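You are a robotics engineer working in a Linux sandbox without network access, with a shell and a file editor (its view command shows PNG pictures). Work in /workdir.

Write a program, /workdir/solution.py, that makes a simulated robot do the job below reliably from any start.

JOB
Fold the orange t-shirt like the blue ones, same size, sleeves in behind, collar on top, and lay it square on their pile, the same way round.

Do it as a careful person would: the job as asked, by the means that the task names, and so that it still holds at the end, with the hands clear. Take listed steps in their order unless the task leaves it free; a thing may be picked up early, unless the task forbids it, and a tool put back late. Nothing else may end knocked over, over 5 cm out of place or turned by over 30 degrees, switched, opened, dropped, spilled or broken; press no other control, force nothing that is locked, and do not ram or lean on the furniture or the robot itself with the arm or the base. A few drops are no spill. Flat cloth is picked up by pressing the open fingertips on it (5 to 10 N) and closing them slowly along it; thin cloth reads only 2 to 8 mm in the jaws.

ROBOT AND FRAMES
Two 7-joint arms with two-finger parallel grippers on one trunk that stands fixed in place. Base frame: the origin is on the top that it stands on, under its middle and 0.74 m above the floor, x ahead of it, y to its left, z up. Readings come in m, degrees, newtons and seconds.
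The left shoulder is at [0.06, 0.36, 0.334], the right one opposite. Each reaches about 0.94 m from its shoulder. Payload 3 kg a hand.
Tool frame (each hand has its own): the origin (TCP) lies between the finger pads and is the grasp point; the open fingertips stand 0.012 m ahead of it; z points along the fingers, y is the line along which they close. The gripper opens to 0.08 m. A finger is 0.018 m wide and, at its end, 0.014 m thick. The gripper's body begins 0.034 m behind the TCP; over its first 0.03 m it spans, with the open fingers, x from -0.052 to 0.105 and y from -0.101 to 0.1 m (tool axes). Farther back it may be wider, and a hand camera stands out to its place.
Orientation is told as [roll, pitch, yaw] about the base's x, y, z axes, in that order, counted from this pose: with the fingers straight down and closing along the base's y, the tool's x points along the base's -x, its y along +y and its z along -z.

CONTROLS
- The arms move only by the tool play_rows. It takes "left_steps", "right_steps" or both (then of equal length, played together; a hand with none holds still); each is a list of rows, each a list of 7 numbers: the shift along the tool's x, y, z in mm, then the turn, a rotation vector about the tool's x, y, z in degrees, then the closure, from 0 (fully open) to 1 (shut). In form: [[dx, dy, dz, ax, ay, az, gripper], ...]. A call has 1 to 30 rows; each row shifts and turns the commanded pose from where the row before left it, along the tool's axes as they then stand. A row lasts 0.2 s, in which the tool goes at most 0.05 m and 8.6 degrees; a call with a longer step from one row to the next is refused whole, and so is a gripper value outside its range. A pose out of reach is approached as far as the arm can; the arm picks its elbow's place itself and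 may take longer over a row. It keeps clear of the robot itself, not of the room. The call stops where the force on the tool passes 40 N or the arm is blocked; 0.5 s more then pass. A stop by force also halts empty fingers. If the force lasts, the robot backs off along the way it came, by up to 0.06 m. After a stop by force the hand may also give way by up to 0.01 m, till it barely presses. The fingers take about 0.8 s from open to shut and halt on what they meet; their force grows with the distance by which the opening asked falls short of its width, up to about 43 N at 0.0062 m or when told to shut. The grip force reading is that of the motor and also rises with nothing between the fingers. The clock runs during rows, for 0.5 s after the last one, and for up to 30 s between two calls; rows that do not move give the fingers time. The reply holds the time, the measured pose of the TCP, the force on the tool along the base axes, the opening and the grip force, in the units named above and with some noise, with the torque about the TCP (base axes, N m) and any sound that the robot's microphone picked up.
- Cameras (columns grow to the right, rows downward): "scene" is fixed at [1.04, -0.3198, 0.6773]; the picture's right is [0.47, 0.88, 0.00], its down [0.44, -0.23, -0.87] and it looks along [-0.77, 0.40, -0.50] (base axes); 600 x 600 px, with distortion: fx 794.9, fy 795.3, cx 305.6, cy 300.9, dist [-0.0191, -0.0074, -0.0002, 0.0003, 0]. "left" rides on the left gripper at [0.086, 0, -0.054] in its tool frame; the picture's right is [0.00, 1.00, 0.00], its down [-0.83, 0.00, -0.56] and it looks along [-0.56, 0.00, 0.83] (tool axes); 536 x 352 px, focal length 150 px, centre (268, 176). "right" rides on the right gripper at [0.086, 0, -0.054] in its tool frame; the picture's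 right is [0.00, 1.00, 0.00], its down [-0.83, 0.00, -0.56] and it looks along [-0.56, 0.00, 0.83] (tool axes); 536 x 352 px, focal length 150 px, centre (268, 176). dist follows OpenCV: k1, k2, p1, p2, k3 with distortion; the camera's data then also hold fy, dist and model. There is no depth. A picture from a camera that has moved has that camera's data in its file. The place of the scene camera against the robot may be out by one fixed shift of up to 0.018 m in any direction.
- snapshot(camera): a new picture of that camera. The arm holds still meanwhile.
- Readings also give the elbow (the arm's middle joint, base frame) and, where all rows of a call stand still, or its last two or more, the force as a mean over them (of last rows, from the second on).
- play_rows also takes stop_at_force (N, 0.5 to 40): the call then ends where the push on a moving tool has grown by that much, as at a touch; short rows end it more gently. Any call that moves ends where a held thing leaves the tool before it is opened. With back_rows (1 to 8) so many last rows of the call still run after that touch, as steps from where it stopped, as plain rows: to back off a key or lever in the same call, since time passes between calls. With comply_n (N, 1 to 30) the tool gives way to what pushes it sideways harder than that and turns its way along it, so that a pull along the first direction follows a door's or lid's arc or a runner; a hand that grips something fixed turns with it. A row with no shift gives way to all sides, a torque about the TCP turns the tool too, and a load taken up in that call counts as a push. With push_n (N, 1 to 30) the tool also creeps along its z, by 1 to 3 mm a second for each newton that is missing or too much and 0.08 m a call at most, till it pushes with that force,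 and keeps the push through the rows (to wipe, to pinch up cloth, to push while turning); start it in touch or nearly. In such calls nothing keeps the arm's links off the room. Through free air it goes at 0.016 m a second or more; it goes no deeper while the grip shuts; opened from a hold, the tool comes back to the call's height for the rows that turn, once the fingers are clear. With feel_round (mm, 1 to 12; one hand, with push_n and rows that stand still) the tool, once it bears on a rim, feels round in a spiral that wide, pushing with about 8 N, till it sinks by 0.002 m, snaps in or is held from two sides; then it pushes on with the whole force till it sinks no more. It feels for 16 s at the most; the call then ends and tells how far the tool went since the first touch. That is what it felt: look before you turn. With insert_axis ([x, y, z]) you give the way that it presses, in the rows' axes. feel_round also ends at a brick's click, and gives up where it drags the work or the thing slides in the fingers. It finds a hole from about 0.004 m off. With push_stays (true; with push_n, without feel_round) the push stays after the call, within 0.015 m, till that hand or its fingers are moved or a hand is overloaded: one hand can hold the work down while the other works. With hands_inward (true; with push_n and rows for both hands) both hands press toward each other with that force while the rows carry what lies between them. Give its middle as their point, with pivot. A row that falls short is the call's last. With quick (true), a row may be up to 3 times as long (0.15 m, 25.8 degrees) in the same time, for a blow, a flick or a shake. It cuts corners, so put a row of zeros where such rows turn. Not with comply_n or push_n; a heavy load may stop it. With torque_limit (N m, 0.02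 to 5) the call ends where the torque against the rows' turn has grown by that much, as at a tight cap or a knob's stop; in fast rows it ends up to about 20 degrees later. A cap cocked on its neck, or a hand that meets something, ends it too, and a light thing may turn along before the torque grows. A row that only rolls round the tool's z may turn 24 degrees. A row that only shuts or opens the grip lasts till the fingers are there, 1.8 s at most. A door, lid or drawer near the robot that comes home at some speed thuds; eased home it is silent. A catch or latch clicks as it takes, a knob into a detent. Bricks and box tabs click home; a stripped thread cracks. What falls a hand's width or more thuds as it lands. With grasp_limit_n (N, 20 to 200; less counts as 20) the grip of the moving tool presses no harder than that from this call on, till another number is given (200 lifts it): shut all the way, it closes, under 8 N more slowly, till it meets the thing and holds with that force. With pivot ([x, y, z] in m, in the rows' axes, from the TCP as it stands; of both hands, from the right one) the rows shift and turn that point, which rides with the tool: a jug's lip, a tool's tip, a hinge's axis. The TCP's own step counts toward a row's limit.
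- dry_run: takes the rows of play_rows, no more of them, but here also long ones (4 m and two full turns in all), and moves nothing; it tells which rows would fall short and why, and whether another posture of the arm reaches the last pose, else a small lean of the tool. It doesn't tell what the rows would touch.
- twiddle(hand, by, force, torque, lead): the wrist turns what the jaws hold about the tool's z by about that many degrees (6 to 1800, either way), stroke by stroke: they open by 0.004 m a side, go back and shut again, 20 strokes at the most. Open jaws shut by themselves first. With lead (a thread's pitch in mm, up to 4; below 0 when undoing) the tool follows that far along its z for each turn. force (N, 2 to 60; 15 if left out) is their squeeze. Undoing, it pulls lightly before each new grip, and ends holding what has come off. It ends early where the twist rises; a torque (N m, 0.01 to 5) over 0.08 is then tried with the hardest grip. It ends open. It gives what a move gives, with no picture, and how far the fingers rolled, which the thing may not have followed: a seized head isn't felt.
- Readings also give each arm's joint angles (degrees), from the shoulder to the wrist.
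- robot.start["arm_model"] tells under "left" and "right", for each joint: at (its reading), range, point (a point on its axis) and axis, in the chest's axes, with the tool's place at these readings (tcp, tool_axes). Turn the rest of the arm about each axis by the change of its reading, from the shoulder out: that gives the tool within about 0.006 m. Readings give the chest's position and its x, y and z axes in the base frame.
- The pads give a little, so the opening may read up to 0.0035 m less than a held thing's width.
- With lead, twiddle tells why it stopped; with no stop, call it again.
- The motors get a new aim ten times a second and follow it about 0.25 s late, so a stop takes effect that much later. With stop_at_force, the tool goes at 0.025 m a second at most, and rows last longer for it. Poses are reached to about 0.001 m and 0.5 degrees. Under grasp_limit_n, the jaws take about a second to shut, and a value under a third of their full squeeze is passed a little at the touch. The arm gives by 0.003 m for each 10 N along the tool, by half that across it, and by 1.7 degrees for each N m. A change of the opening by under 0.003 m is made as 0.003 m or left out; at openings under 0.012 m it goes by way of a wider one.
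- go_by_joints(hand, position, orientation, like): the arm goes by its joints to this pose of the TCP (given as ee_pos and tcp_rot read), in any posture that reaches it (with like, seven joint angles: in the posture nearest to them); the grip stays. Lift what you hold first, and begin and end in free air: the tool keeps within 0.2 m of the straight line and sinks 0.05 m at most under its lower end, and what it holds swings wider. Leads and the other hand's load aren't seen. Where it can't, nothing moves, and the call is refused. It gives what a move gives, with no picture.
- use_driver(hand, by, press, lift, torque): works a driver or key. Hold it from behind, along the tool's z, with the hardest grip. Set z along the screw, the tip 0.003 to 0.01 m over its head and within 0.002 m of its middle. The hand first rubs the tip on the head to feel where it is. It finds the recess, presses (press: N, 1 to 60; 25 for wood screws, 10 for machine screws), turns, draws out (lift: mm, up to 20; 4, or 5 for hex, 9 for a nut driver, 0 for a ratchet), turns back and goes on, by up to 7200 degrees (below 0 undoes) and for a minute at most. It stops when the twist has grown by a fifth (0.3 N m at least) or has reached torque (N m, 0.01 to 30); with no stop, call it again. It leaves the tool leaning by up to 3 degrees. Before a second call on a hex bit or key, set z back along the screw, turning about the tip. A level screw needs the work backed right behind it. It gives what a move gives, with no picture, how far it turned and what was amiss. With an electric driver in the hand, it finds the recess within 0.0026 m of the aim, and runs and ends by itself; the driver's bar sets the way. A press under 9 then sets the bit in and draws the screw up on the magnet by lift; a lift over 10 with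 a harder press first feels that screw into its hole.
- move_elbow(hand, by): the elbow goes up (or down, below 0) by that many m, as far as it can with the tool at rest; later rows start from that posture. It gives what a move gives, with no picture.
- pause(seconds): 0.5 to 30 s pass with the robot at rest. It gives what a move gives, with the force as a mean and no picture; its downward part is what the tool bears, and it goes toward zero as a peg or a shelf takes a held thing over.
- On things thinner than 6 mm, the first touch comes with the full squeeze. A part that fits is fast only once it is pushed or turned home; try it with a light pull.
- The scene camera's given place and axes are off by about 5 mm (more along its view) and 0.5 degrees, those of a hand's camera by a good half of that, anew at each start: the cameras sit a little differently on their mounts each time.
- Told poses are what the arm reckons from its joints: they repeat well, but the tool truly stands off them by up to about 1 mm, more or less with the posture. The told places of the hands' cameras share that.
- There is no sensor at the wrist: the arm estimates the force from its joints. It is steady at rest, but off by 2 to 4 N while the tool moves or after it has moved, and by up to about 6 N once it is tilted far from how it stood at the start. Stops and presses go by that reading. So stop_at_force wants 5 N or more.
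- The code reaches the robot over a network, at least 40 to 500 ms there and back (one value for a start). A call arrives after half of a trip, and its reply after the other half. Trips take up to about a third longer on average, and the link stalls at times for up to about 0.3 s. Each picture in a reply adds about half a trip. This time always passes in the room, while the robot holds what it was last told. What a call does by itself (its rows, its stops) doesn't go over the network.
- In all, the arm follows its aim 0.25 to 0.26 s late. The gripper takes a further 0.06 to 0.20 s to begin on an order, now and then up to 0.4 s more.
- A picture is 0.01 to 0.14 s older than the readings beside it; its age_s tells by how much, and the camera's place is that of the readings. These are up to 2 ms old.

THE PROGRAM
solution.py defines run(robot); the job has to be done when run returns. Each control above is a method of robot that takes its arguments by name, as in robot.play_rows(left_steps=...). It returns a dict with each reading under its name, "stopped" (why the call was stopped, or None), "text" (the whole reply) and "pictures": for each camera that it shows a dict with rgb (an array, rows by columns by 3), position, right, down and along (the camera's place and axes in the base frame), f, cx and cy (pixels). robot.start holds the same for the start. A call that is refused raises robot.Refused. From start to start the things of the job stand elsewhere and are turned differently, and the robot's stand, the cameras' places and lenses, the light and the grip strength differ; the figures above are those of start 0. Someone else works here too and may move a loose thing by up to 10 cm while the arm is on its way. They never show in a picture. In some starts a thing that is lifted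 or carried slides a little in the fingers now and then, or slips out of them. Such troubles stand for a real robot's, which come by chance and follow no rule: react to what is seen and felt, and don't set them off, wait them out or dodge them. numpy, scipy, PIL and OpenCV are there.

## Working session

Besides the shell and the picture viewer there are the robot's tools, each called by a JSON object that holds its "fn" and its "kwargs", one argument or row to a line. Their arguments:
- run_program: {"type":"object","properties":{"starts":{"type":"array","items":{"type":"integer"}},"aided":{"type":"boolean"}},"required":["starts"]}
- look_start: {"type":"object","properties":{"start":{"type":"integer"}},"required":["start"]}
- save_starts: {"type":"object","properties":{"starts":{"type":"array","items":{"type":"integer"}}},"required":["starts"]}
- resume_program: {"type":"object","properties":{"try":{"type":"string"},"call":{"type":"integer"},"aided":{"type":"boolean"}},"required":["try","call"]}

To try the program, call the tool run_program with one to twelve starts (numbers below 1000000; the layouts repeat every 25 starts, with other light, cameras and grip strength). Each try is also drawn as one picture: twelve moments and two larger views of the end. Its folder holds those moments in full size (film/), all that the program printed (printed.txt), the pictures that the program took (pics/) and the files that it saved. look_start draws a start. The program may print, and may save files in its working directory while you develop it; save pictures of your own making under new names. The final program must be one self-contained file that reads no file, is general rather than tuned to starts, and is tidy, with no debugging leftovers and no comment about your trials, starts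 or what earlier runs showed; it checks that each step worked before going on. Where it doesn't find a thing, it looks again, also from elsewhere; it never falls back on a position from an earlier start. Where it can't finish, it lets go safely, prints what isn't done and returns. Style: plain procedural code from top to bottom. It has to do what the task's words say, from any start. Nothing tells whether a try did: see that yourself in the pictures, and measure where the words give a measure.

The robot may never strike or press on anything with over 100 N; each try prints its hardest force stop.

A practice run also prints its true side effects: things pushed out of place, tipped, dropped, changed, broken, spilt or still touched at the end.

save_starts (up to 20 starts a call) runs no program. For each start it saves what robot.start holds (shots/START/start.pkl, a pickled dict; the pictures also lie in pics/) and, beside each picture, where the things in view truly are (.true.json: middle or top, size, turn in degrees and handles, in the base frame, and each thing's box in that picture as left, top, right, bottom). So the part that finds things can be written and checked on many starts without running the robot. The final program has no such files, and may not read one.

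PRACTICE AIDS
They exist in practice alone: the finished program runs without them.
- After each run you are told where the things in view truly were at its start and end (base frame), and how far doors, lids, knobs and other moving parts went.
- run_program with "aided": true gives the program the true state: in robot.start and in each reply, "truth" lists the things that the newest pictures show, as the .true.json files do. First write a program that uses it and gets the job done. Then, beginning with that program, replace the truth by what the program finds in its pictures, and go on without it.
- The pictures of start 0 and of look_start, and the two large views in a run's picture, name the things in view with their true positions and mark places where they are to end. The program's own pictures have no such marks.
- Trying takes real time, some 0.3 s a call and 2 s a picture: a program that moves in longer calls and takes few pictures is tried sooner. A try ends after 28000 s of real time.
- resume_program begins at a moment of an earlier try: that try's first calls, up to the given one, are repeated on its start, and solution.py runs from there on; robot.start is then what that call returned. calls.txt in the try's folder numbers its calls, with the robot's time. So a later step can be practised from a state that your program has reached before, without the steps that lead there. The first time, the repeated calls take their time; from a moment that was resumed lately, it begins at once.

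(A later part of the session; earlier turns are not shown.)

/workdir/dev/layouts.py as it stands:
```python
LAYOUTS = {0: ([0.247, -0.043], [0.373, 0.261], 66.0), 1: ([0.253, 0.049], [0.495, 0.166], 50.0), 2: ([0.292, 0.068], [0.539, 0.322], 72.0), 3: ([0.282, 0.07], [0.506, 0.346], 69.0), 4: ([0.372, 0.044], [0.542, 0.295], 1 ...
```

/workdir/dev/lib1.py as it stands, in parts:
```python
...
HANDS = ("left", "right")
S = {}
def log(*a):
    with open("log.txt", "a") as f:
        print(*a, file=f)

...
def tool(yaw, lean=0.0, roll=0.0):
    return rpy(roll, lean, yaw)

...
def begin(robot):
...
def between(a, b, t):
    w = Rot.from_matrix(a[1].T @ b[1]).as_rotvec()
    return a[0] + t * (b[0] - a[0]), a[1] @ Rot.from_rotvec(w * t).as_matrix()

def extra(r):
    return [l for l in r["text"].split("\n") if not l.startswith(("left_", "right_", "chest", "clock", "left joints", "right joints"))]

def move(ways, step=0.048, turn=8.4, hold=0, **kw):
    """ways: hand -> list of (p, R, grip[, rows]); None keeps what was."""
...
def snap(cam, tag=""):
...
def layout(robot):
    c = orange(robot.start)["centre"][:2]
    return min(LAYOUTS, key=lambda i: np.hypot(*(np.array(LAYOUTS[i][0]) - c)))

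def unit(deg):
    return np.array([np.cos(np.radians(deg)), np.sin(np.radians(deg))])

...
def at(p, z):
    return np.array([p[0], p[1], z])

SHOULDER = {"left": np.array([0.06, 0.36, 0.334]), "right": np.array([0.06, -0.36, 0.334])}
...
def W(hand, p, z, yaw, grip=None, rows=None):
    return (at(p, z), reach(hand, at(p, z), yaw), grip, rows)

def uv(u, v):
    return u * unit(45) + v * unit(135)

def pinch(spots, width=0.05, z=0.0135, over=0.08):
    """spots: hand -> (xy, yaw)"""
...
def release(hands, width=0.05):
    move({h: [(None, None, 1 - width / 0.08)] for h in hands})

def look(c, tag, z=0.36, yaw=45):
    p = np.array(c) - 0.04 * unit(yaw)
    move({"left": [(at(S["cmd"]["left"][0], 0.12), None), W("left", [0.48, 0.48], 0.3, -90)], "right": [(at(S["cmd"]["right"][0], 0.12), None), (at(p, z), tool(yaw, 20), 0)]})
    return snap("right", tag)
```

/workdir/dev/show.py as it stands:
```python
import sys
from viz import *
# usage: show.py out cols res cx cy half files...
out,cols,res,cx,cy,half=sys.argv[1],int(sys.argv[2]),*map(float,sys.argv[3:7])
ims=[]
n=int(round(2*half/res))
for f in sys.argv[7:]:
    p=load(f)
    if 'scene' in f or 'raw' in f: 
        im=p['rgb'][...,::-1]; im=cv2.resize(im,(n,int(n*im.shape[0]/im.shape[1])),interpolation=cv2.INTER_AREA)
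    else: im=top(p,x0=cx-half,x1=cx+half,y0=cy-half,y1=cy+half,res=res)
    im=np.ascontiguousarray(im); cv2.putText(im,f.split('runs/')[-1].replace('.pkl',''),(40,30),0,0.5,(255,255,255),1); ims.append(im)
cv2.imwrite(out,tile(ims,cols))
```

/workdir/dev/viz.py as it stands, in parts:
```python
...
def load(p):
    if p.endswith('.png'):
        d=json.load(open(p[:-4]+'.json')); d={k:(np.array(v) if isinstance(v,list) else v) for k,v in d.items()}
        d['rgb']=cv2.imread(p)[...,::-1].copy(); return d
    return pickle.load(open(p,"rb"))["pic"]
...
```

View /workdir/my/a.png

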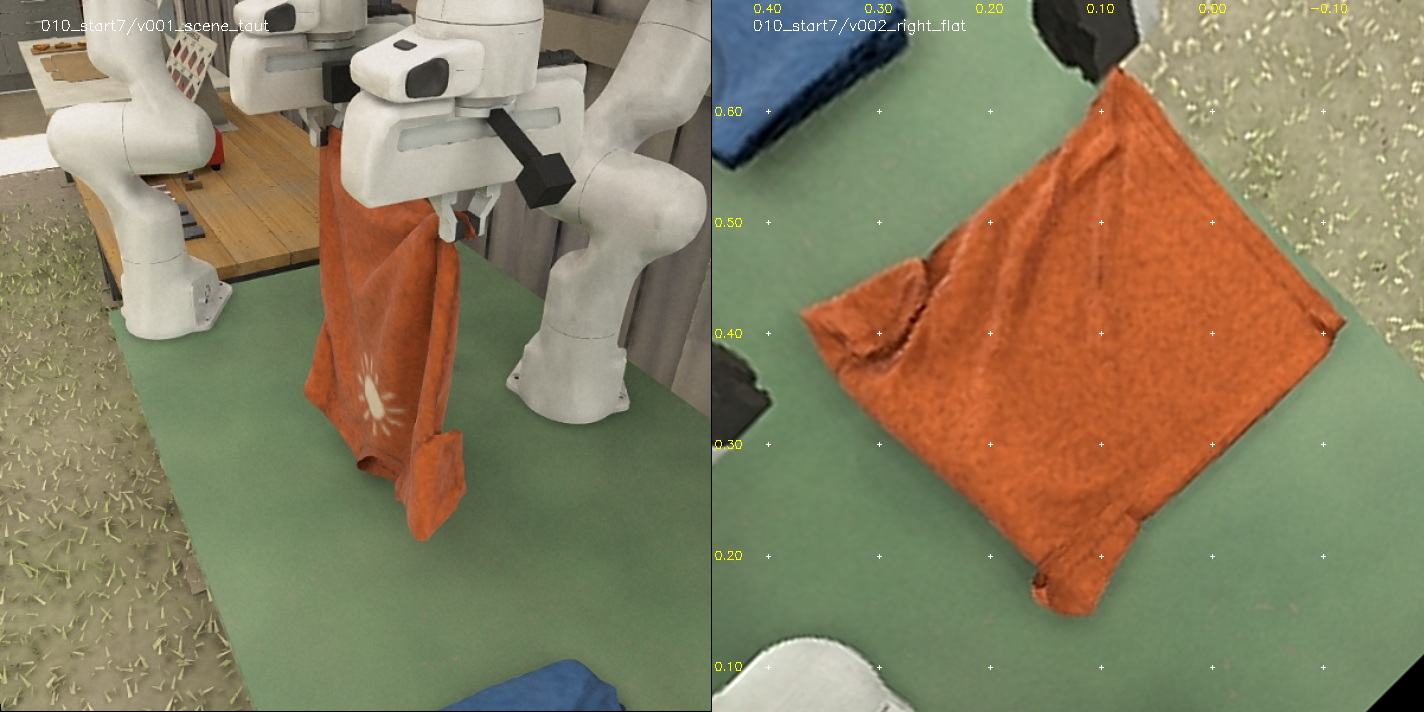

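```bash
cd /workdir/dev; tail -9 ../runs/010_start7/calls.txt; cat >> lib1.py <<'EOF'

def variant():
    import os
    return int(os.path.basename(os.getcwd()).split("_")[0])

def pair(mid, along, half, z, grip=None, rows=None):
    """Both hands either side of mid; along: heading from the right hand to the left one."""
    a = unit(along) * half
    return {"left": W("left", mid + a, z, along - 180, grip, rows), "right": W("right", mid - a, z, along, grip, rows)}

def go(pairs, **kw):
    return move({h: [p[h] for p in pairs] for h in HANDS}, **kw)

def lay(end, way, along, half, length, zend=0.02):
    """End with the hands' middle at end, having moved along the heading way."""
    w = unit(way)
    s0 = end - w * (length + 0.03)
    go([pair(s0, along, half, length + 0.035)], hold=3)
    go([pair(s0 + w * 0.07, along, half, length - 0.015), pair(s0 + w * (0.07 + 0.5 * (length - 0.04)), along, half, 0.5 * length), pair(end, along, half, zend)], step=0.035)
EOF
cat > e8.py <<'EOF'
def run(robot):
    begin(robot)
    uc, d = 0.38, 0.139
    if variant() % 2:
        lay(uv(uc, -0.34), -45, 45, d, 0.40)
    else:
        lay(uv(uc + 0.04, -0.34) + 0.0 * unit(0), -45, 45, d, 0.42)
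    release(HANDS)
    look(uv(uc, -0.15), "flat")
EOF
cat layouts.py lib1.py e8.py > ../solution.py
```

```text
9 20.3 s snapshot
10 23.9 s play_rows
11 29.6 s play_rows
12 33.2 s play_rows
13 33.4 s snapshot
14 38.6 s play_rows
15 44.4 s play_rows
16 48.3 s play_rows
17 48.5 s snapshot
```

{"fn": "resume_program", "kwargs": {
  "try": "runs/010_start7",
  "call": 13,
  "aided": true
}}

```text
start 7: the program ran to its end; ended at 46 s after 5 calls; force stops 0; side effects: none; picture: runs/011_start7/film.png
truly, at the start (base frame, m): orange t-shirt middle [0.428, 0.144, 0.026], its own corners (two of the hem, then the upper outer ends) [[0.416, 0.159, 0.001], [0.417, 0.092, 0.001], [0.417, 0.05, 0.005], [0.408, 0.241, 0.001]], the middle of its top edge [0.371, 0.045, 0.001], 24% lying open; folded blue t-shirt middle [0.665, 0.395, 0.031], turned 38.0 degrees; folded blue t-shirt middle [0.669, 0.412, 0.01], turned 35.0 degrees
truly, at the end (base frame, m): orange t-shirt middle [0.385, 0.158, 0.006], its own corners (two of the hem, then the upper outer ends) [[0.65, 0.101, 0.019], [0.422, -0.095, 0.018], [0.148, 0.092, 0.003], [0.446, 0.316, 0.001]], the middle of its top edge [0.254, 0.312, 0.002], 85% lying open; folded blue t-shirt middle [0.665, 0.395, 0.031], turned 38.0 degrees; folded blue t-shirt middle [0.669, 0.412, 0.01], turned 35.0 degrees
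```

{"fn": "resume_program", "kwargs": {
  "try": "runs/010_start7",
  "call": 13,
  "aided": true
}}

```text
start 7: the program ran to its end; ended at 46 s after 5 calls; force stops 0; side effects: none; picture: runs/012_start7/film.png
truly, at the start (base frame, m): orange t-shirt middle [0.428, 0.144, 0.026], its own corners (two of the hem, then the upper outer ends) [[0.416, 0.159, 0.001], [0.417, 0.092, 0.001], [0.417, 0.05, 0.005], [0.408, 0.241, 0.001]], the middle of its top edge [0.371, 0.045, 0.001], 24% lying open; folded blue t-shirt middle [0.665, 0.395, 0.031], turned 38.0 degrees; folded blue t-shirt middle [0.669, 0.412, 0.01], turned 35.0 degrees
truly, at the end (base frame, m): orange t-shirt middle [0.41, 0.189, 0.007], its own corners (two of the hem, then the upper outer ends) [[0.648, 0.176, 0.015], [0.459, -0.062, 0.016], [0.167, 0.13, 0.001], [0.459, 0.369, 0.001]], the middle of its top edge [0.282, 0.34, 0.002], 80% lying open; folded blue t-shirt middle [0.665, 0.395, 0.031], turned 38.0 degrees; folded blue t-shirt middle [0.669, 0.412, 0.01], turned 35.0 degrees
```

```bash
cd /workdir/dev; ls -l --time-style=full-iso ../runs/01[12]_start7/{solution.py,log.txt}; cut -c1-300 ../runs/01[12]_start7/log.txt; python3 show.py ../my/a.png 2 0.0009 0.38 0.16 0.32 ../runs/01[12]_start7/v*.pkl
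```

```text
-rw-r--r-- 1 agent agent  950 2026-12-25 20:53:04.402241301 +0000 ../runs/011_start7/log.txt
-rw-r--r-- 1 agent agent 8877 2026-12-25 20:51:31.531315175 +0000 ../runs/011_start7/solution.py
-rw-r--r-- 1 agent agent  944 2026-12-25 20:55:25.641850653 +0000 ../runs/012_start7/log.txt
-rw-r--r-- 1 agent agent 8877 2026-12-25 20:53:36.142278793 +0000 ../runs/012_start7/solution.py
move ('l', [0.3031, 0.4303, 0.4349], [-11.3, -20.1, -132.9], [1.5, -0.6, -0.5], 0.0042) ('r', [0.1062, 0.2343, 0.4357], [0.0, 0.1, 45.0], [2.3, 0.0, -1.7], 0.0051) elb 0.56 [] t 36.0 real 10.9
move ('l', [0.6085, 0.1257, 0.0207], [0.0, 0.0, -134.8], [-0.9, 0.1, -0.6], 0.0045) ('r', [0.4085, -0.071, 0.0204], [0.1, 0.1, 45.0], [1.4, 0.4, -0.2], 0.0051) elb -0.06 [] t 40.5 real 19.1
move ('l', [0.608, 0.1259, 0.0206], [0.0, -0.1, -134.9], [-0.2, -1.0, -0.8], 0.0504) ('r', [0.4084, -0.0711, 0.0203], [0.0, 0.1, 45.0], [1.6, 0.2, -0.8], 0.0498) elb -0.06 [] t 42.0 real 6.3
move ('l', [0.4811, 0.4797, 0.3001], [-0.1, -0.1, -89.8], [0.4, -1.8, 0.7], 0.0504) ('r', [0.3458, 0.1334, 0.3598], [0.0, 20.1, 44.8], [0.0, 0.3, -2.5], 0.0798) elb 0.40 [] t 45.9 real 5.8
TRUTH flat {'top_z': 0.038, 'own_corners': [[0.65, 0.101, 0.019], [0.422, -0.095, 0.018], [0.148, 0.092, 0.003], [0.446, 0.316, 0.001]], 'lies_open': 0.85, 'neck': [0.254, 0.312, 0.002]}
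move ('l', [0.317, 0.4725, 0.4547], [-5.3, -13.9, -134.3], [1.8, -2.0, -1.4], 0.0042) ('r', [0.1208, 0.2766, 0.456], [0.2, 0.1, 44.7], [2.6, 0.2, -0.9], 0.0051) elb 0.58 [] t 36.0 real 11.9
move ('l', [0.6366, 0.1546, 0.0209], [0.1, 0.2, -135.1], [-0.9, 0.4, -0.7], 0.0045) ('r', [0.4364, -0.0424, 0.0196], [0.3, 0.2, 44.7], [1.4, 0.4, 0.1], 0.0051) elb -0.07 [] t 40.5 real 20.8
move ('l', [0.6362, 0.1548, 0.0209], [0.1, 0.1, -134.9], [-0.3, 0.6, -0.5], 0.0504) ('r', [0.4364, -0.0424, 0.0198], [0.3, 0.1, 45.2], [0.5, 0.3, -0.2], 0.0498) elb -0.07 [] t 42.0 real 6.0
move ('l', [0.4792, 0.4804, 0.2999], [-0.1, -0.3, -89.8], [0.0, -1.6, 0.8], 0.0504) ('r', [0.3452, 0.1351, 0.3603], [0.0, 20.1, 44.9], [0.2, 0.3, -2.5], 0.0798) elb 0.41 [] t 45.3 real 6.2
TRUTH flat {'top_z': 0.034, 'own_corners': [[0.648, 0.176, 0.015], [0.459, -0.062, 0.016], [0.167, 0.13, 0.001], [0.459, 0.369, 0.001]], 'lies_open': 0.8, 'neck': [0.282, 0.34, 0.002]}
```

View /workdir/my/a.png

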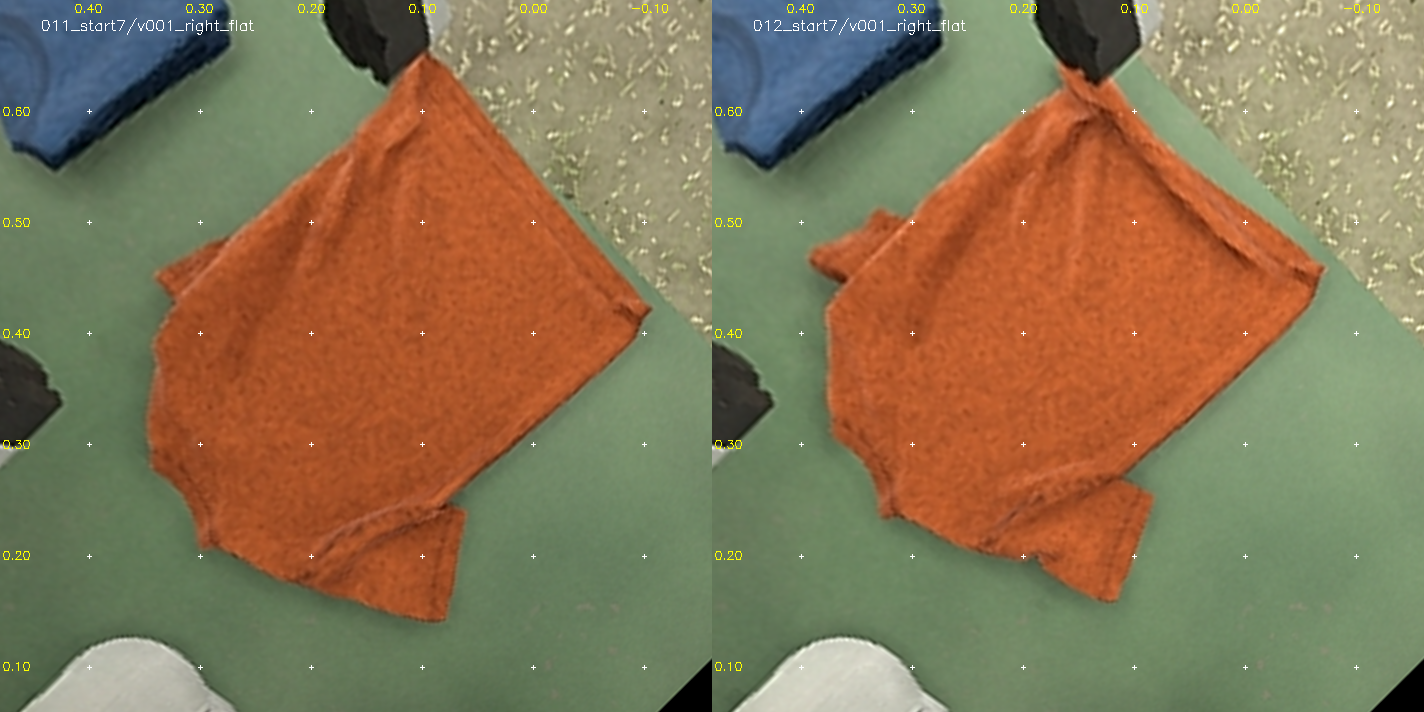

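```bash
cd /workdir/dev; tail -2 ../runs/011_start7/calls.txt; cat >> lib1.py <<'EOF'

def fold(spots, origin, across, k=0.8, zend=0.02, n=10):
    """spots: hand -> (xy, yaw); fold line through origin, across: heading of the motion."""
    w = unit(across)
    ways = {}
    for h, (p, yaw) in spots.items():
        r = (np.array(origin) - p) @ w
        ways[h] = [W(h, p + w * r * (1 - np.cos(t)), 0.0145 + (zend - 0.0145) * t / np.pi + k * r * np.sin(t), yaw) for t in np.linspace(0, np.pi, n + 1)[1:]]
    move(ways)

def peek(c, tag, z=0.36, yaw=45):
    p = np.array(c) - 0.07 * unit(yaw)
    move({"left": [(at(S["cmd"]["left"][0], 0.10), None), W("left", [0.42, 0.50], 0.25, -100)], "right": [(at(S["cmd"]["right"][0], 0.10), None), (at(p, z), tool(yaw, 8), 0)]})
    return snap("right", tag)
EOF
cat > e9.py <<'EOF'
def run(robot):
    begin(robot)
    O, A = np.array([0.536, 0.003]), 132
    P = lambda a, b: O + a * unit(A) + b * unit(A - 90)
    tip = np.array([0.452, 0.322])
    pinch({"left": (tip, -110)}, width=0.04)
    move({"left": [W("left", tip + [0.01, 0.02], 0.04, -110), W("left", P(0.305, 0.225), 0.03, -120), W("left", P(0.305, 0.228), 0.017, -120)]}, step=0.02)
    release(["left"], 0.04)
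    peek(P(0.22, 0), "flat")
    spots = {"left": (P(0.305, -0.218), A - 180), "right": (P(0.025, -0.135), A)}
    pinch(spots, width=0.04)
    snap("left", "raw_pinch"); snap("right", "raw_pinch")
    fold(spots, P(0, -0.092), A - 90)
    snap("left", "raw_fold"); snap("right", "raw_fold")
    release(HANDS, 0.04)
    peek(P(0.22, 0), "side1")
EOF
cat layouts.py lib1.py e9.py > ../solution.py
```

```text
17 45.9 s play_rows
18 46.1 s snapshot
```

{"fn": "resume_program", "kwargs": {
  "try": "runs/011_start7",
  "call": 18,
  "aided": true
}}

```text
start 7: the program ran to its end; ended at 70 s after 16 calls; force stops 0; side effects: none; picture: runs/013_start7/film.png
truly, at the start (base frame, m): orange t-shirt middle [0.428, 0.144, 0.026], its own corners (two of the hem, then the upper outer ends) [[0.416, 0.159, 0.001], [0.417, 0.092, 0.001], [0.417, 0.05, 0.005], [0.408, 0.241, 0.001]], the middle of its top edge [0.371, 0.045, 0.001], 24% lying open; folded blue t-shirt middle [0.665, 0.395, 0.031], turned 38.0 degrees; folded blue t-shirt middle [0.669, 0.412, 0.01], turned 35.0 degrees
truly, at the end (base frame, m): orange t-shirt middle [0.39, 0.169, 0.005], its own corners (two of the hem, then the upper outer ends) [[0.653, 0.104, 0.019], [0.423, -0.092, 0.018], [0.148, 0.092, 0.003], [0.5, 0.375, 0.007]], the middle of its top edge [0.256, 0.314, 0.002], 94% lying open; folded blue t-shirt middle [0.665, 0.395, 0.031], turned 38.0 degrees; folded blue t-shirt middle [0.669, 0.412, 0.01], turned 35.0 degrees
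```

```bash
cd /workdir/dev; cut -c1-260 ../runs/013_start7/log.txt | grep -v raw_; python3 show.py ../my/a.png 2 0.0009 0.38 0.16 0.32 ../runs/013_start7/v*{flat,side1}.pkl; python3 show.py ../my/b.png 2 0.001 0.38 0.16 0.268 ../runs/013_start7/v*raw*.pkl
```

```text
move ('l', [0.4523, 0.3217, 0.0146], [0.1, -0.2, -110.1], [0.2, -0.2, 2.3], 0.0393) elb 0.36 [] t 50.2 real 5.6
move ('l', [0.4521, 0.3217, 0.0146], [-0.1, 0.0, -110.1], [2.3, -0.7, 3.0], 0.0036) elb 0.36 [] t 52.1 real 9.0
move ('l', [0.5003, 0.3827, 0.0168], [0.1, 0.0, -120.0], [0.1, -0.8, 0.3], 0.0036) elb 0.39 [] t 54.7 real 11.7
move ('l', [0.5003, 0.3828, 0.0167], [0.1, 0.0, -120.0], [0.0, -0.5, 0.1], 0.0396) elb 0.39 [] t 56.0 real 5.0
move ('l', [0.4327, 0.4795, 0.2268], [0.3, 0.3, -103.7], [1.2, -1.0, 1.3], 0.0396) ('r', [0.3398, 0.1204, 0.3199], [0.1, 9.6, 45.2], [0.5, 1.9, -0.6], 0.0798) elb 0.57 ['the left forearm leant on something, up to 72 N', 'hardest press of base, trunk or arm so 
TRUTH flat {'top_z': 0.025, 'own_corners': [[0.653, 0.104, 0.019], [0.423, -0.092, 0.018], [0.148, 0.092, 0.003], [0.5, 0.375, 0.007]], 'lies_open': 0.94, 'neck': [0.256, 0.314, 0.002]}
move ('l', [0.3391, 0.3394, 0.2173], [0.8, 2.9, -83.5], [-1.3, 1.6, -1.6], 0.0396) ('r', [0.3695, 0.0512, 0.2763], [2.1, 6.4, 76.6], [0.8, 2.1, -0.4], 0.0579) elb 0.60 ['the left forearm leant on something, up to 32 N', 'hardest press of base, trunk or arm so 
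move ('l', [0.3392, 0.3394, 0.2173], [0.8, 2.8, -83.6], [-1.2, 1.8, -1.8], 0.0) ('r', [0.369, 0.0519, 0.2765], [2.1, 6.4, 76.6], [0.7, 1.9, 0.1], 0.0) elb 0.60 ['hardest press of base, trunk or arm so far: 64 N', 'stops so far: 2'] t 63.6 real 1.5
move ('l', [0.3223, 0.3152, 0.2001], [0.7, 3.7, -80.4], [-1.0, 0.7, -1.3], 0.0) ('r', [0.3741, 0.0404, 0.2516], [2.4, 5.9, 82.3], [0.5, 0.9, -1.8], 0.0) elb 0.61 ["left hand out of reach, approached as far as the arm can: row 2 (row 2: the arm would meet the r
move ('l', [0.3225, 0.3178, 0.1997], [0.5, 3.8, -80.1], [0.0, -0.8, -2.4], 0.0399) ('r', [0.3739, 0.0407, 0.2524], [2.4, 5.9, 82.3], [0.5, 1.1, -2.2], 0.0399) elb 0.61 ['the left forearm leant on something, up to 37 N', 'hardest press of base, trunk or arm so 
move ('l', [0.3314, 0.3091, 0.1994], [0.6, 3.7, -80.0], [0.3, 0.0, -0.8], 0.0399) ('r', [0.3741, 0.041, 0.2515], [2.4, 5.9, 82.3], [-0.6, 3.1, -0.8], 0.0399) elb 0.58 ["left hand out of reach, approached as far as the arm can: row 2 (row 2: the arm would meet 
TRUTH side1 {'top_z': 0.025, 'own_corners': [[0.653, 0.104, 0.019], [0.423, -0.092, 0.018], [0.148, 0.092, 0.003], [0.5, 0.375, 0.007]], 'lies_open': 0.94, 'neck': [0.256, 0.314, 0.002]}
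```

View /workdir/my/a.png

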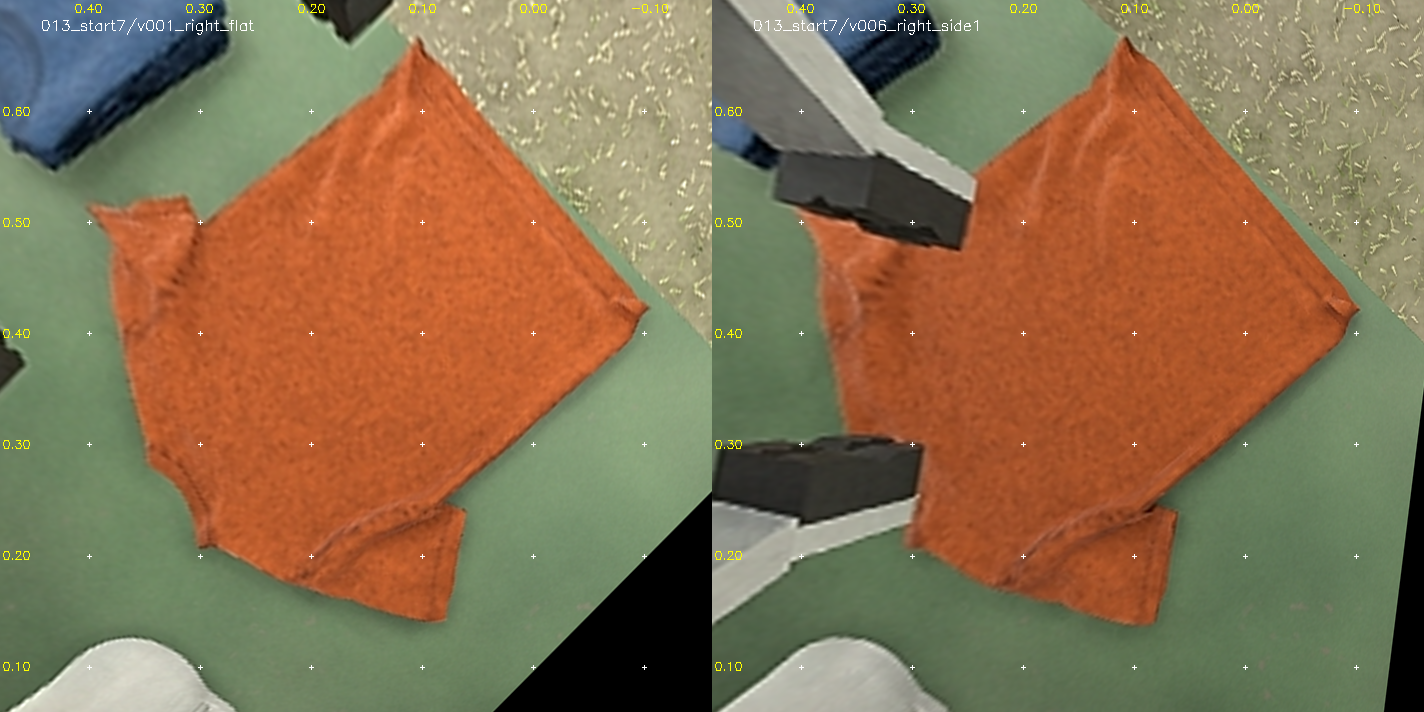

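View /workdir/my/b.png

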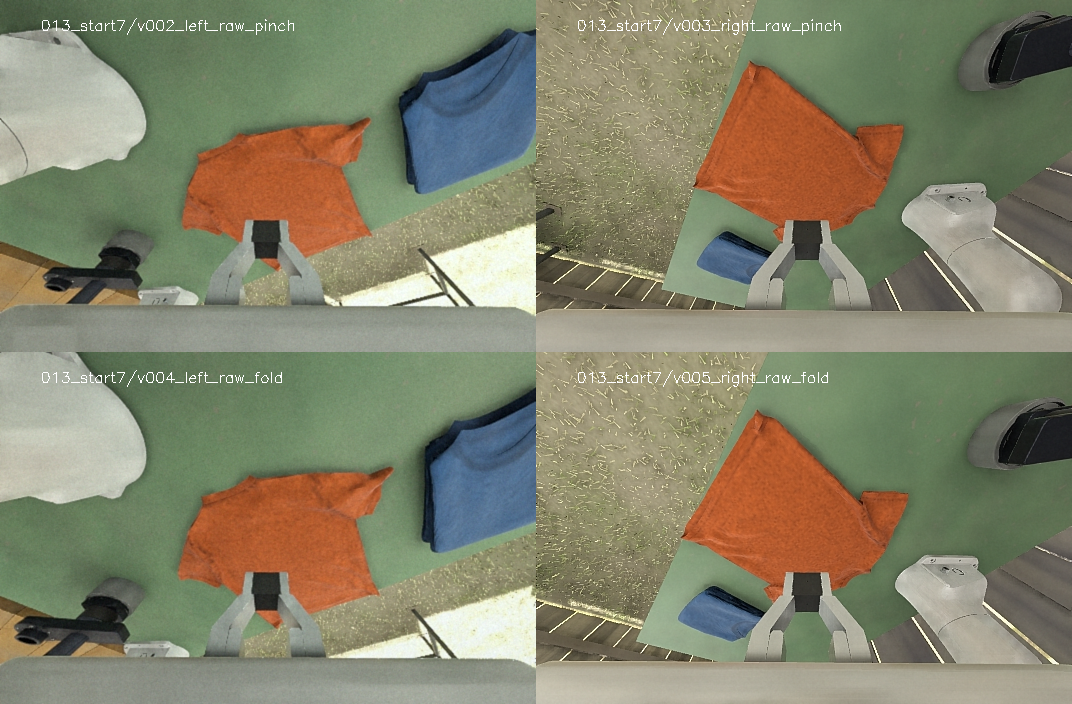

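```bash
cd /workdir/dev; python3 - <<'EOF'
import pickle,glob
for r in ('008_start7','009_start7','010_start7','011_start7','013_start7','009_start13'):
    seen=None
    for f in sorted(glob.glob(f'../runs/{r}/v*.pkl')):
        l=pickle.load(open(f,'rb'))['last']
        if l['clock']==seen: continue
        seen=l['clock']
        for h in ('left','right'):
            print(r,h[0],l[h+'_ee_pos'],l[h+'_tcp_rot'],l[h+'_joint angles'],l[h+'_elbow'])
EOF
grep -o "\['.*\]" ../runs/013_start7/log.txt | cut -c1-420
```

```text
008_start7 l [0.4045, 0.2466, 0.0137] [0.2, -0.1, -84.3] [17.3, 20.0, 0.2, 159.1, -3.1, 0.8, -63.8] [0.237, 0.3049, 0.6029]
008_start7 r [0.3843, 0.0212, 0.0124] [0.1, 0.2, 85.9] [36.8, 30.6, 10.1, 133.7, -18.0, 17.0, -23.1] [0.2361, -0.2101, 0.5651]
008_start7 l [0.3296, 0.1602, 0.45] [-0.1, -0.1, -89.9] [23.6, -41.4, 9.4, 138.4, 6.4, 82.7, -60.1] [-0.081, 0.407, 0.625]
008_start7 r [0.3297, -0.0602, 0.4502] [-0.3, -0.3, 89.6] [31.4, -29.5, 13.3, 129.8, 6.7, 78.7, -47.9] [-0.0229, -0.388, 0.6491]
008_start7 l [0.33, 0.2041, 0.4504] [-0.1, -0.1, -89.9] [22.4, -45.6, 5.3, 141.2, 3.9, 84.3, -64.2] [-0.0979, 0.417, 0.6139]
008_start7 r [0.33, -0.1043, 0.4508] [-0.2, -0.2, 89.6] [30.6, -34.8, 9.9, 134.0, 5.7, 80.2, -51.8] [-0.0452, -0.406, 0.6401]
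008_start7 l [0.2994, 0.449, 0.3501] [-0.1, 0.1, -30.1] [-17.1, -58.2, -2.8, 162.2, -2.4, 76.0, -48.0] [-0.1561, 0.2979, 0.5711]
008_start7 r [0.3007, 0.0505, 0.3996] [0.0, 24.9, 30.3] [37.1, -0.4, 17.8, 106.8, 10.3, 96.4, 23.7] [0.106, -0.2939, 0.651]
009_start7 l [0.394, 0.2811, 0.4197] [0.0, 0.2, -134.9] [23.3, -40.0, -7.7, 142.2, -5.3, 77.5, -116.4] [-0.0652, 0.426, 0.629]
009_start7 r [0.1852, 0.0729, 0.42] [0.0, 0.0, 45.1] [36.1, -23.8, 32.4, 126.2, 13.0, 74.7, 17.7] [-0.018, -0.362, 0.6511]
009_start7 l [0.4491, 0.45, 0.3501] [0.0, -0.1, -90.0] [10.1, -28.9, -20.9, 143.0, -10.9, 64.7, -93.7] [-0.0191, 0.4041, 0.6479]
009_start7 r [0.3292, 0.0501, 0.3603] [0.0, 30.0, 45.0] [20.0, 10.0, 37.2, 101.6, 0.6, 99.6, 13.3] [0.1561, -0.272, 0.6341]
010_start7 l [0.4575, 0.2456, 0.4397] [0.1, 0.1, -135.1] [34.4, -27.7, -15.0, 129.6, -7.1, 77.2, -112.6] [0.009, 0.4208, 0.651]
010_start7 r [0.2638, 0.0521, 0.4389] [-0.3, -0.3, 45.0] [23.3, -23.0, 34.5, 122.3, 12.8, 77.1, 7.7] [-0.014, -0.3411, 0.652]
010_start7 l [0.4815, 0.4798, 0.2994] [0.3, -0.2, -90.0] [21.9, -20.8, -36.5, 141.6, -14.5, 55.9, -94.6] [0.032, 0.424, 0.653]
010_start7 r [0.346, 0.1058, 0.3595] [-0.1, 20.0, 44.9] [14.6, 15.9, 47.7, 97.3, -5.6, 91.2, 19.1] [0.1801, -0.2662, 0.6231]
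011_start7 l [0.4811, 0.4797, 0.3001] [-0.1, -0.1, -89.8] [23.5, -21.1, -37.9, 141.3, -15.2, 56.7, -93.8] [0.032, 0.4279, 0.6518]
011_start7 r [0.3458, 0.1334, 0.3598] [0.0, 20.1, 44.8] [19.0, 21.3, 46.7, 91.1, -8.1, 93.1, 22.4] [0.199, -0.2489, 0.6079]
013_start7 l [0.4327, 0.4795, 0.2268] [0.3, 0.3, -103.7] [49.4, -44.6, -68.5, 151.6, -49.6, 59.5, -84.9] [-0.012, 0.562, 0.58]
013_start7 r [0.3398, 0.1204, 0.3199] [0.1, 9.6, 45.2] [13.9, 10.7, 47.8, 109.2, -5.3, 72.9, 18.6] [0.1549, -0.2731, 0.6339]
013_start7 l [0.3392, 0.3394, 0.2173] [0.8, 2.8, -83.6] [42.4, -51.6, -44.5, 171.4, -43.5, 59.3, -46.8] [-0.0569, 0.545, 0.576]
013_start7 r [0.369, 0.0519, 0.2765] [2.1, 6.4, 76.6] [6.4, 2.3, 47.2, 123.8, -2.5, 61.4, -21.4] [0.121, -0.292, 0.648]
013_start7 l [0.3223, 0.3152, 0.2001] [0.7, 3.7, -80.4] [49.6, -53.7, -48.6, 173.6, -48.7, 60.6, -34.8] [-0.037, 0.5699, 0.5652]
013_start7 r [0.3741, 0.0404, 0.2516] [2.4, 5.9, 82.3] [5.9, 3.2, 46.6, 127.1, -3.8, 57.1, -27.4] [0.1281, -0.2931, 0.646]
013_start7 l [0.3314, 0.3091, 0.1994] [0.6, 3.7, -80.0] [52.1, -50.7, -49.5, 171.9, -48.2, 58.9, -33.7] [-0.0199, 0.5649, 0.5761]
013_start7 r [0.3741, 0.041, 0.2515] [2.4, 5.9, 82.3] [5.9, 3.4, 46.7, 127.0, -3.9, 57.1, -27.2] [0.1291, -0.293, 0.6461]
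009_start13 l [0.5713, 0.1039, 0.42] [0.0, -0.2, -134.8] [20.3, 1.7, 6.3, 103.4, 0.0, 74.9, -108.2] [0.1422, 0.3201, 0.6469]
009_start13 r [0.3625, -0.1047, 0.4206] [0.2, 0.2, 45.1] [27.9, -30.0, 10.1, 134.7, 5.3, 75.2, -9.9] [-0.0241, -0.3881, 0.6482]
009_start13 l [0.4498, 0.451, 0.3504] [-0.1, -0.3, -90.0] [-3.9, -26.9, -8.5, 142.8, -4.0, 64.1, -99.7] [-0.0111, 0.3669, 0.653]
009_start13 r [0.329, 0.05, 0.3603] [-0.1, 30.0, 45.0] [28.6, 9.1, 27.9, 101.6, 1.8, 99.7, 12.1] [0.1491, -0.268, 0.6341]
['the left forearm leant on something, up to 72 N', 'hardest press of base, trunk or arm so far: 64 N', 'stops so far: 1', 'stopped in row 12 (left hand): the arm was blocked (forearm on something outside); the commanded pose is now the measured one']
['the left forearm leant on something, up to 32 N', 'hardest press of base, trunk or arm so far: 64 N', 'stops so far: 2', 'stopped in row 6 (left hand): the arm was blocked; the commanded pose is now the measured one']
['hardest press of base, trunk or arm so far: 64 N', 'stops so far: 2']
['the left forearm leant on something, up to 37 N', 'hardest press of base, trunk or arm so far: 86 N', 'stops so far: 3']
```

View /workdir/runs/013_start7/film.png

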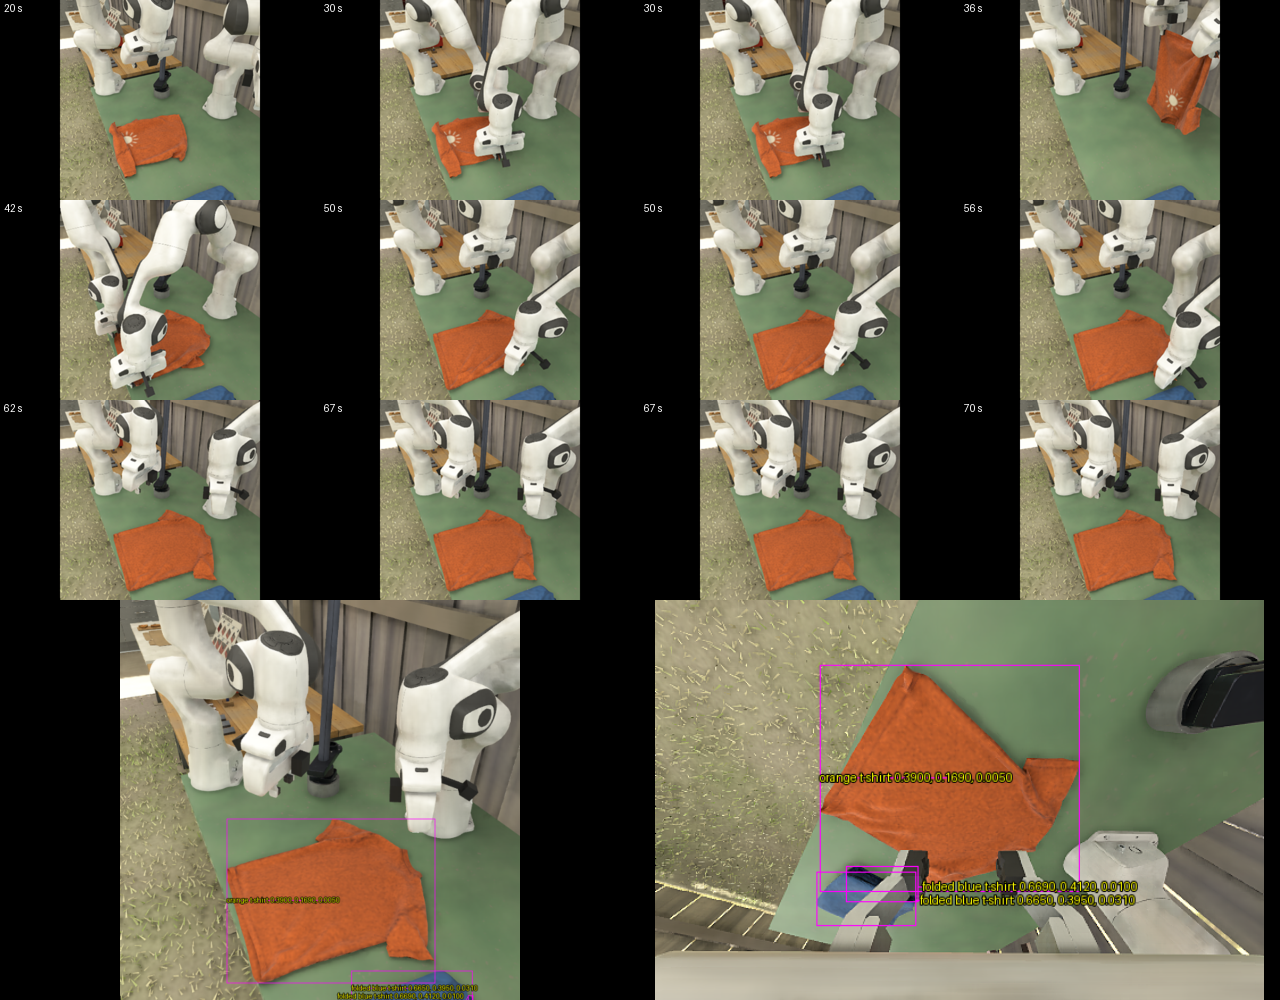

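```bash
cd /workdir/dev; cat > e10.py <<'EOF'
def run(robot):
    begin(robot)
    rng = np.random.default_rng(layout(robot))
    rec = []
    def keep(kind):
        r = S["last"]
        rec.append((kind, {k: v for k, v in r.items() if k not in ("pictures", "truth")}, dict(S["cmd"])))
    keep("start")
    move({"right": [W("right", [0.35, -0.55], 0.35, 0)]}); keep("move")
    for k in range(22):
        r_, az, z, yaw = rng.uniform(0.38, 0.65), rng.uniform(-55, 10), rng.uniform(0.13, 0.42), rng.uniform(-150, -30)
        tgt = W("left", SHOULDER["left"][:2] + r_ * unit(az), z, yaw)
        a = S["cmd"]["left"]
        for t in (1 / 3, 2 / 3, 1):
            move({"left": [between(a, tgt, t)]}); keep("move")
            e = S["last"]["left_elbow"]
            if e[1] - e[0] > 0.45 or (t == 1 and k % 7 == 6):
                t0 = S["last"]["clock"]
                S["last"] = robot.move_elbow(hand="left", by=0.2); keep("elbow")
                log("ELBOW", e, S["last"]["left_elbow"], S["last"]["left_joint angles"], extra(S["last"]), S["last"]["clock"] - t0)
        if k == 10:
            S["last"] = robot.pause(seconds=2); keep("pause")
            move({"left": [(None, None, None, 10)]}); keep("still")
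    t0 = S["last"]["clock"]
    S["last"] = robot.go_by_joints(hand="left", position=[0.5, 0.36, 0.3], orientation=[0, 0, -90], like=[0, -15, 0, 135, 0, 60, -90]); keep("joints")
    log("JOINTS", S["last"]["left_joint angles"], extra(S["last"]), S["last"]["clock"] - t0)
    pickle.dump((robot.start["arm_model"], rec), open("rec.pkl", "wb"))
EOF
cat layouts.py lib1.py e10.py > ../solution.py
```

```text
(no output)
```

{"fn": "run_program", "kwargs": {
  "starts": [7,13],
  "aided": true
}}

```text
start 7: the program ran to its end; ended at 108 s after 73 calls; force stops 0; side effects: none; picture: runs/014_start7/film.png
truly, at the start (base frame, m): orange t-shirt middle [0.428, 0.144, 0.026], its own corners (two of the hem, then the upper outer ends) [[0.416, 0.159, 0.001], [0.417, 0.092, 0.001], [0.417, 0.05, 0.005], [0.408, 0.241, 0.001]], the middle of its top edge [0.371, 0.045, 0.001], 24% lying open; folded blue t-shirt middle [0.665, 0.395, 0.031], turned 38.0 degrees; folded blue t-shirt middle [0.669, 0.412, 0.01], turned 35.0 degrees
truly, at the end (base frame, m): orange t-shirt middle [0.428, 0.144, 0.026], its own corners (two of the hem, then the upper outer ends) [[0.416, 0.159, 0.001], [0.417, 0.092, 0.001], [0.417, 0.05, 0.005], [0.408, 0.241, 0.001]], the middle of its top edge [0.371, 0.045, 0.001], 24% lying open; folded blue t-shirt middle [0.665, 0.395, 0.031], turned 38.0 degrees; folded blue t-shirt middle [0.669, 0.412, 0.01], turned 35.0 degrees

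start 13: the program ran to its end; ended at 110 s after 73 calls; force stops 0; side effects: none; picture: runs/014_start13/film.png
truly, at the start (base frame, m): orange t-shirt middle [0.424, 0.089, 0.026], its own corners (two of the hem, then the upper outer ends) [[0.419, 0.107, 0.001], [0.391, 0.047, 0.001], [0.373, 0.008, 0.005], [0.448, 0.184, 0.001]], the middle of its top edge [0.329, 0.024, 0.001], 24% lying open; folded blue t-shirt middle [0.619, 0.354, 0.031], turned 40.0 degrees; folded blue t-shirt middle [0.622, 0.37, 0.01], turned 37.0 degrees
truly, at the end (base frame, m): orange t-shirt middle [0.424, 0.089, 0.026], its own corners (two of the hem, then the upper outer ends) [[0.419, 0.107, 0.001], [0.391, 0.047, 0.001], [0.373, 0.008, 0.005], [0.448, 0.184, 0.001]], the middle of its top edge [0.329, 0.024, 0.001], 24% lying open; folded blue t-shirt middle [0.619, 0.354, 0.031], turned 40.0 degrees; folded blue t-shirt middle [0.622, 0.37, 0.01], turned 37.0 degrees
```

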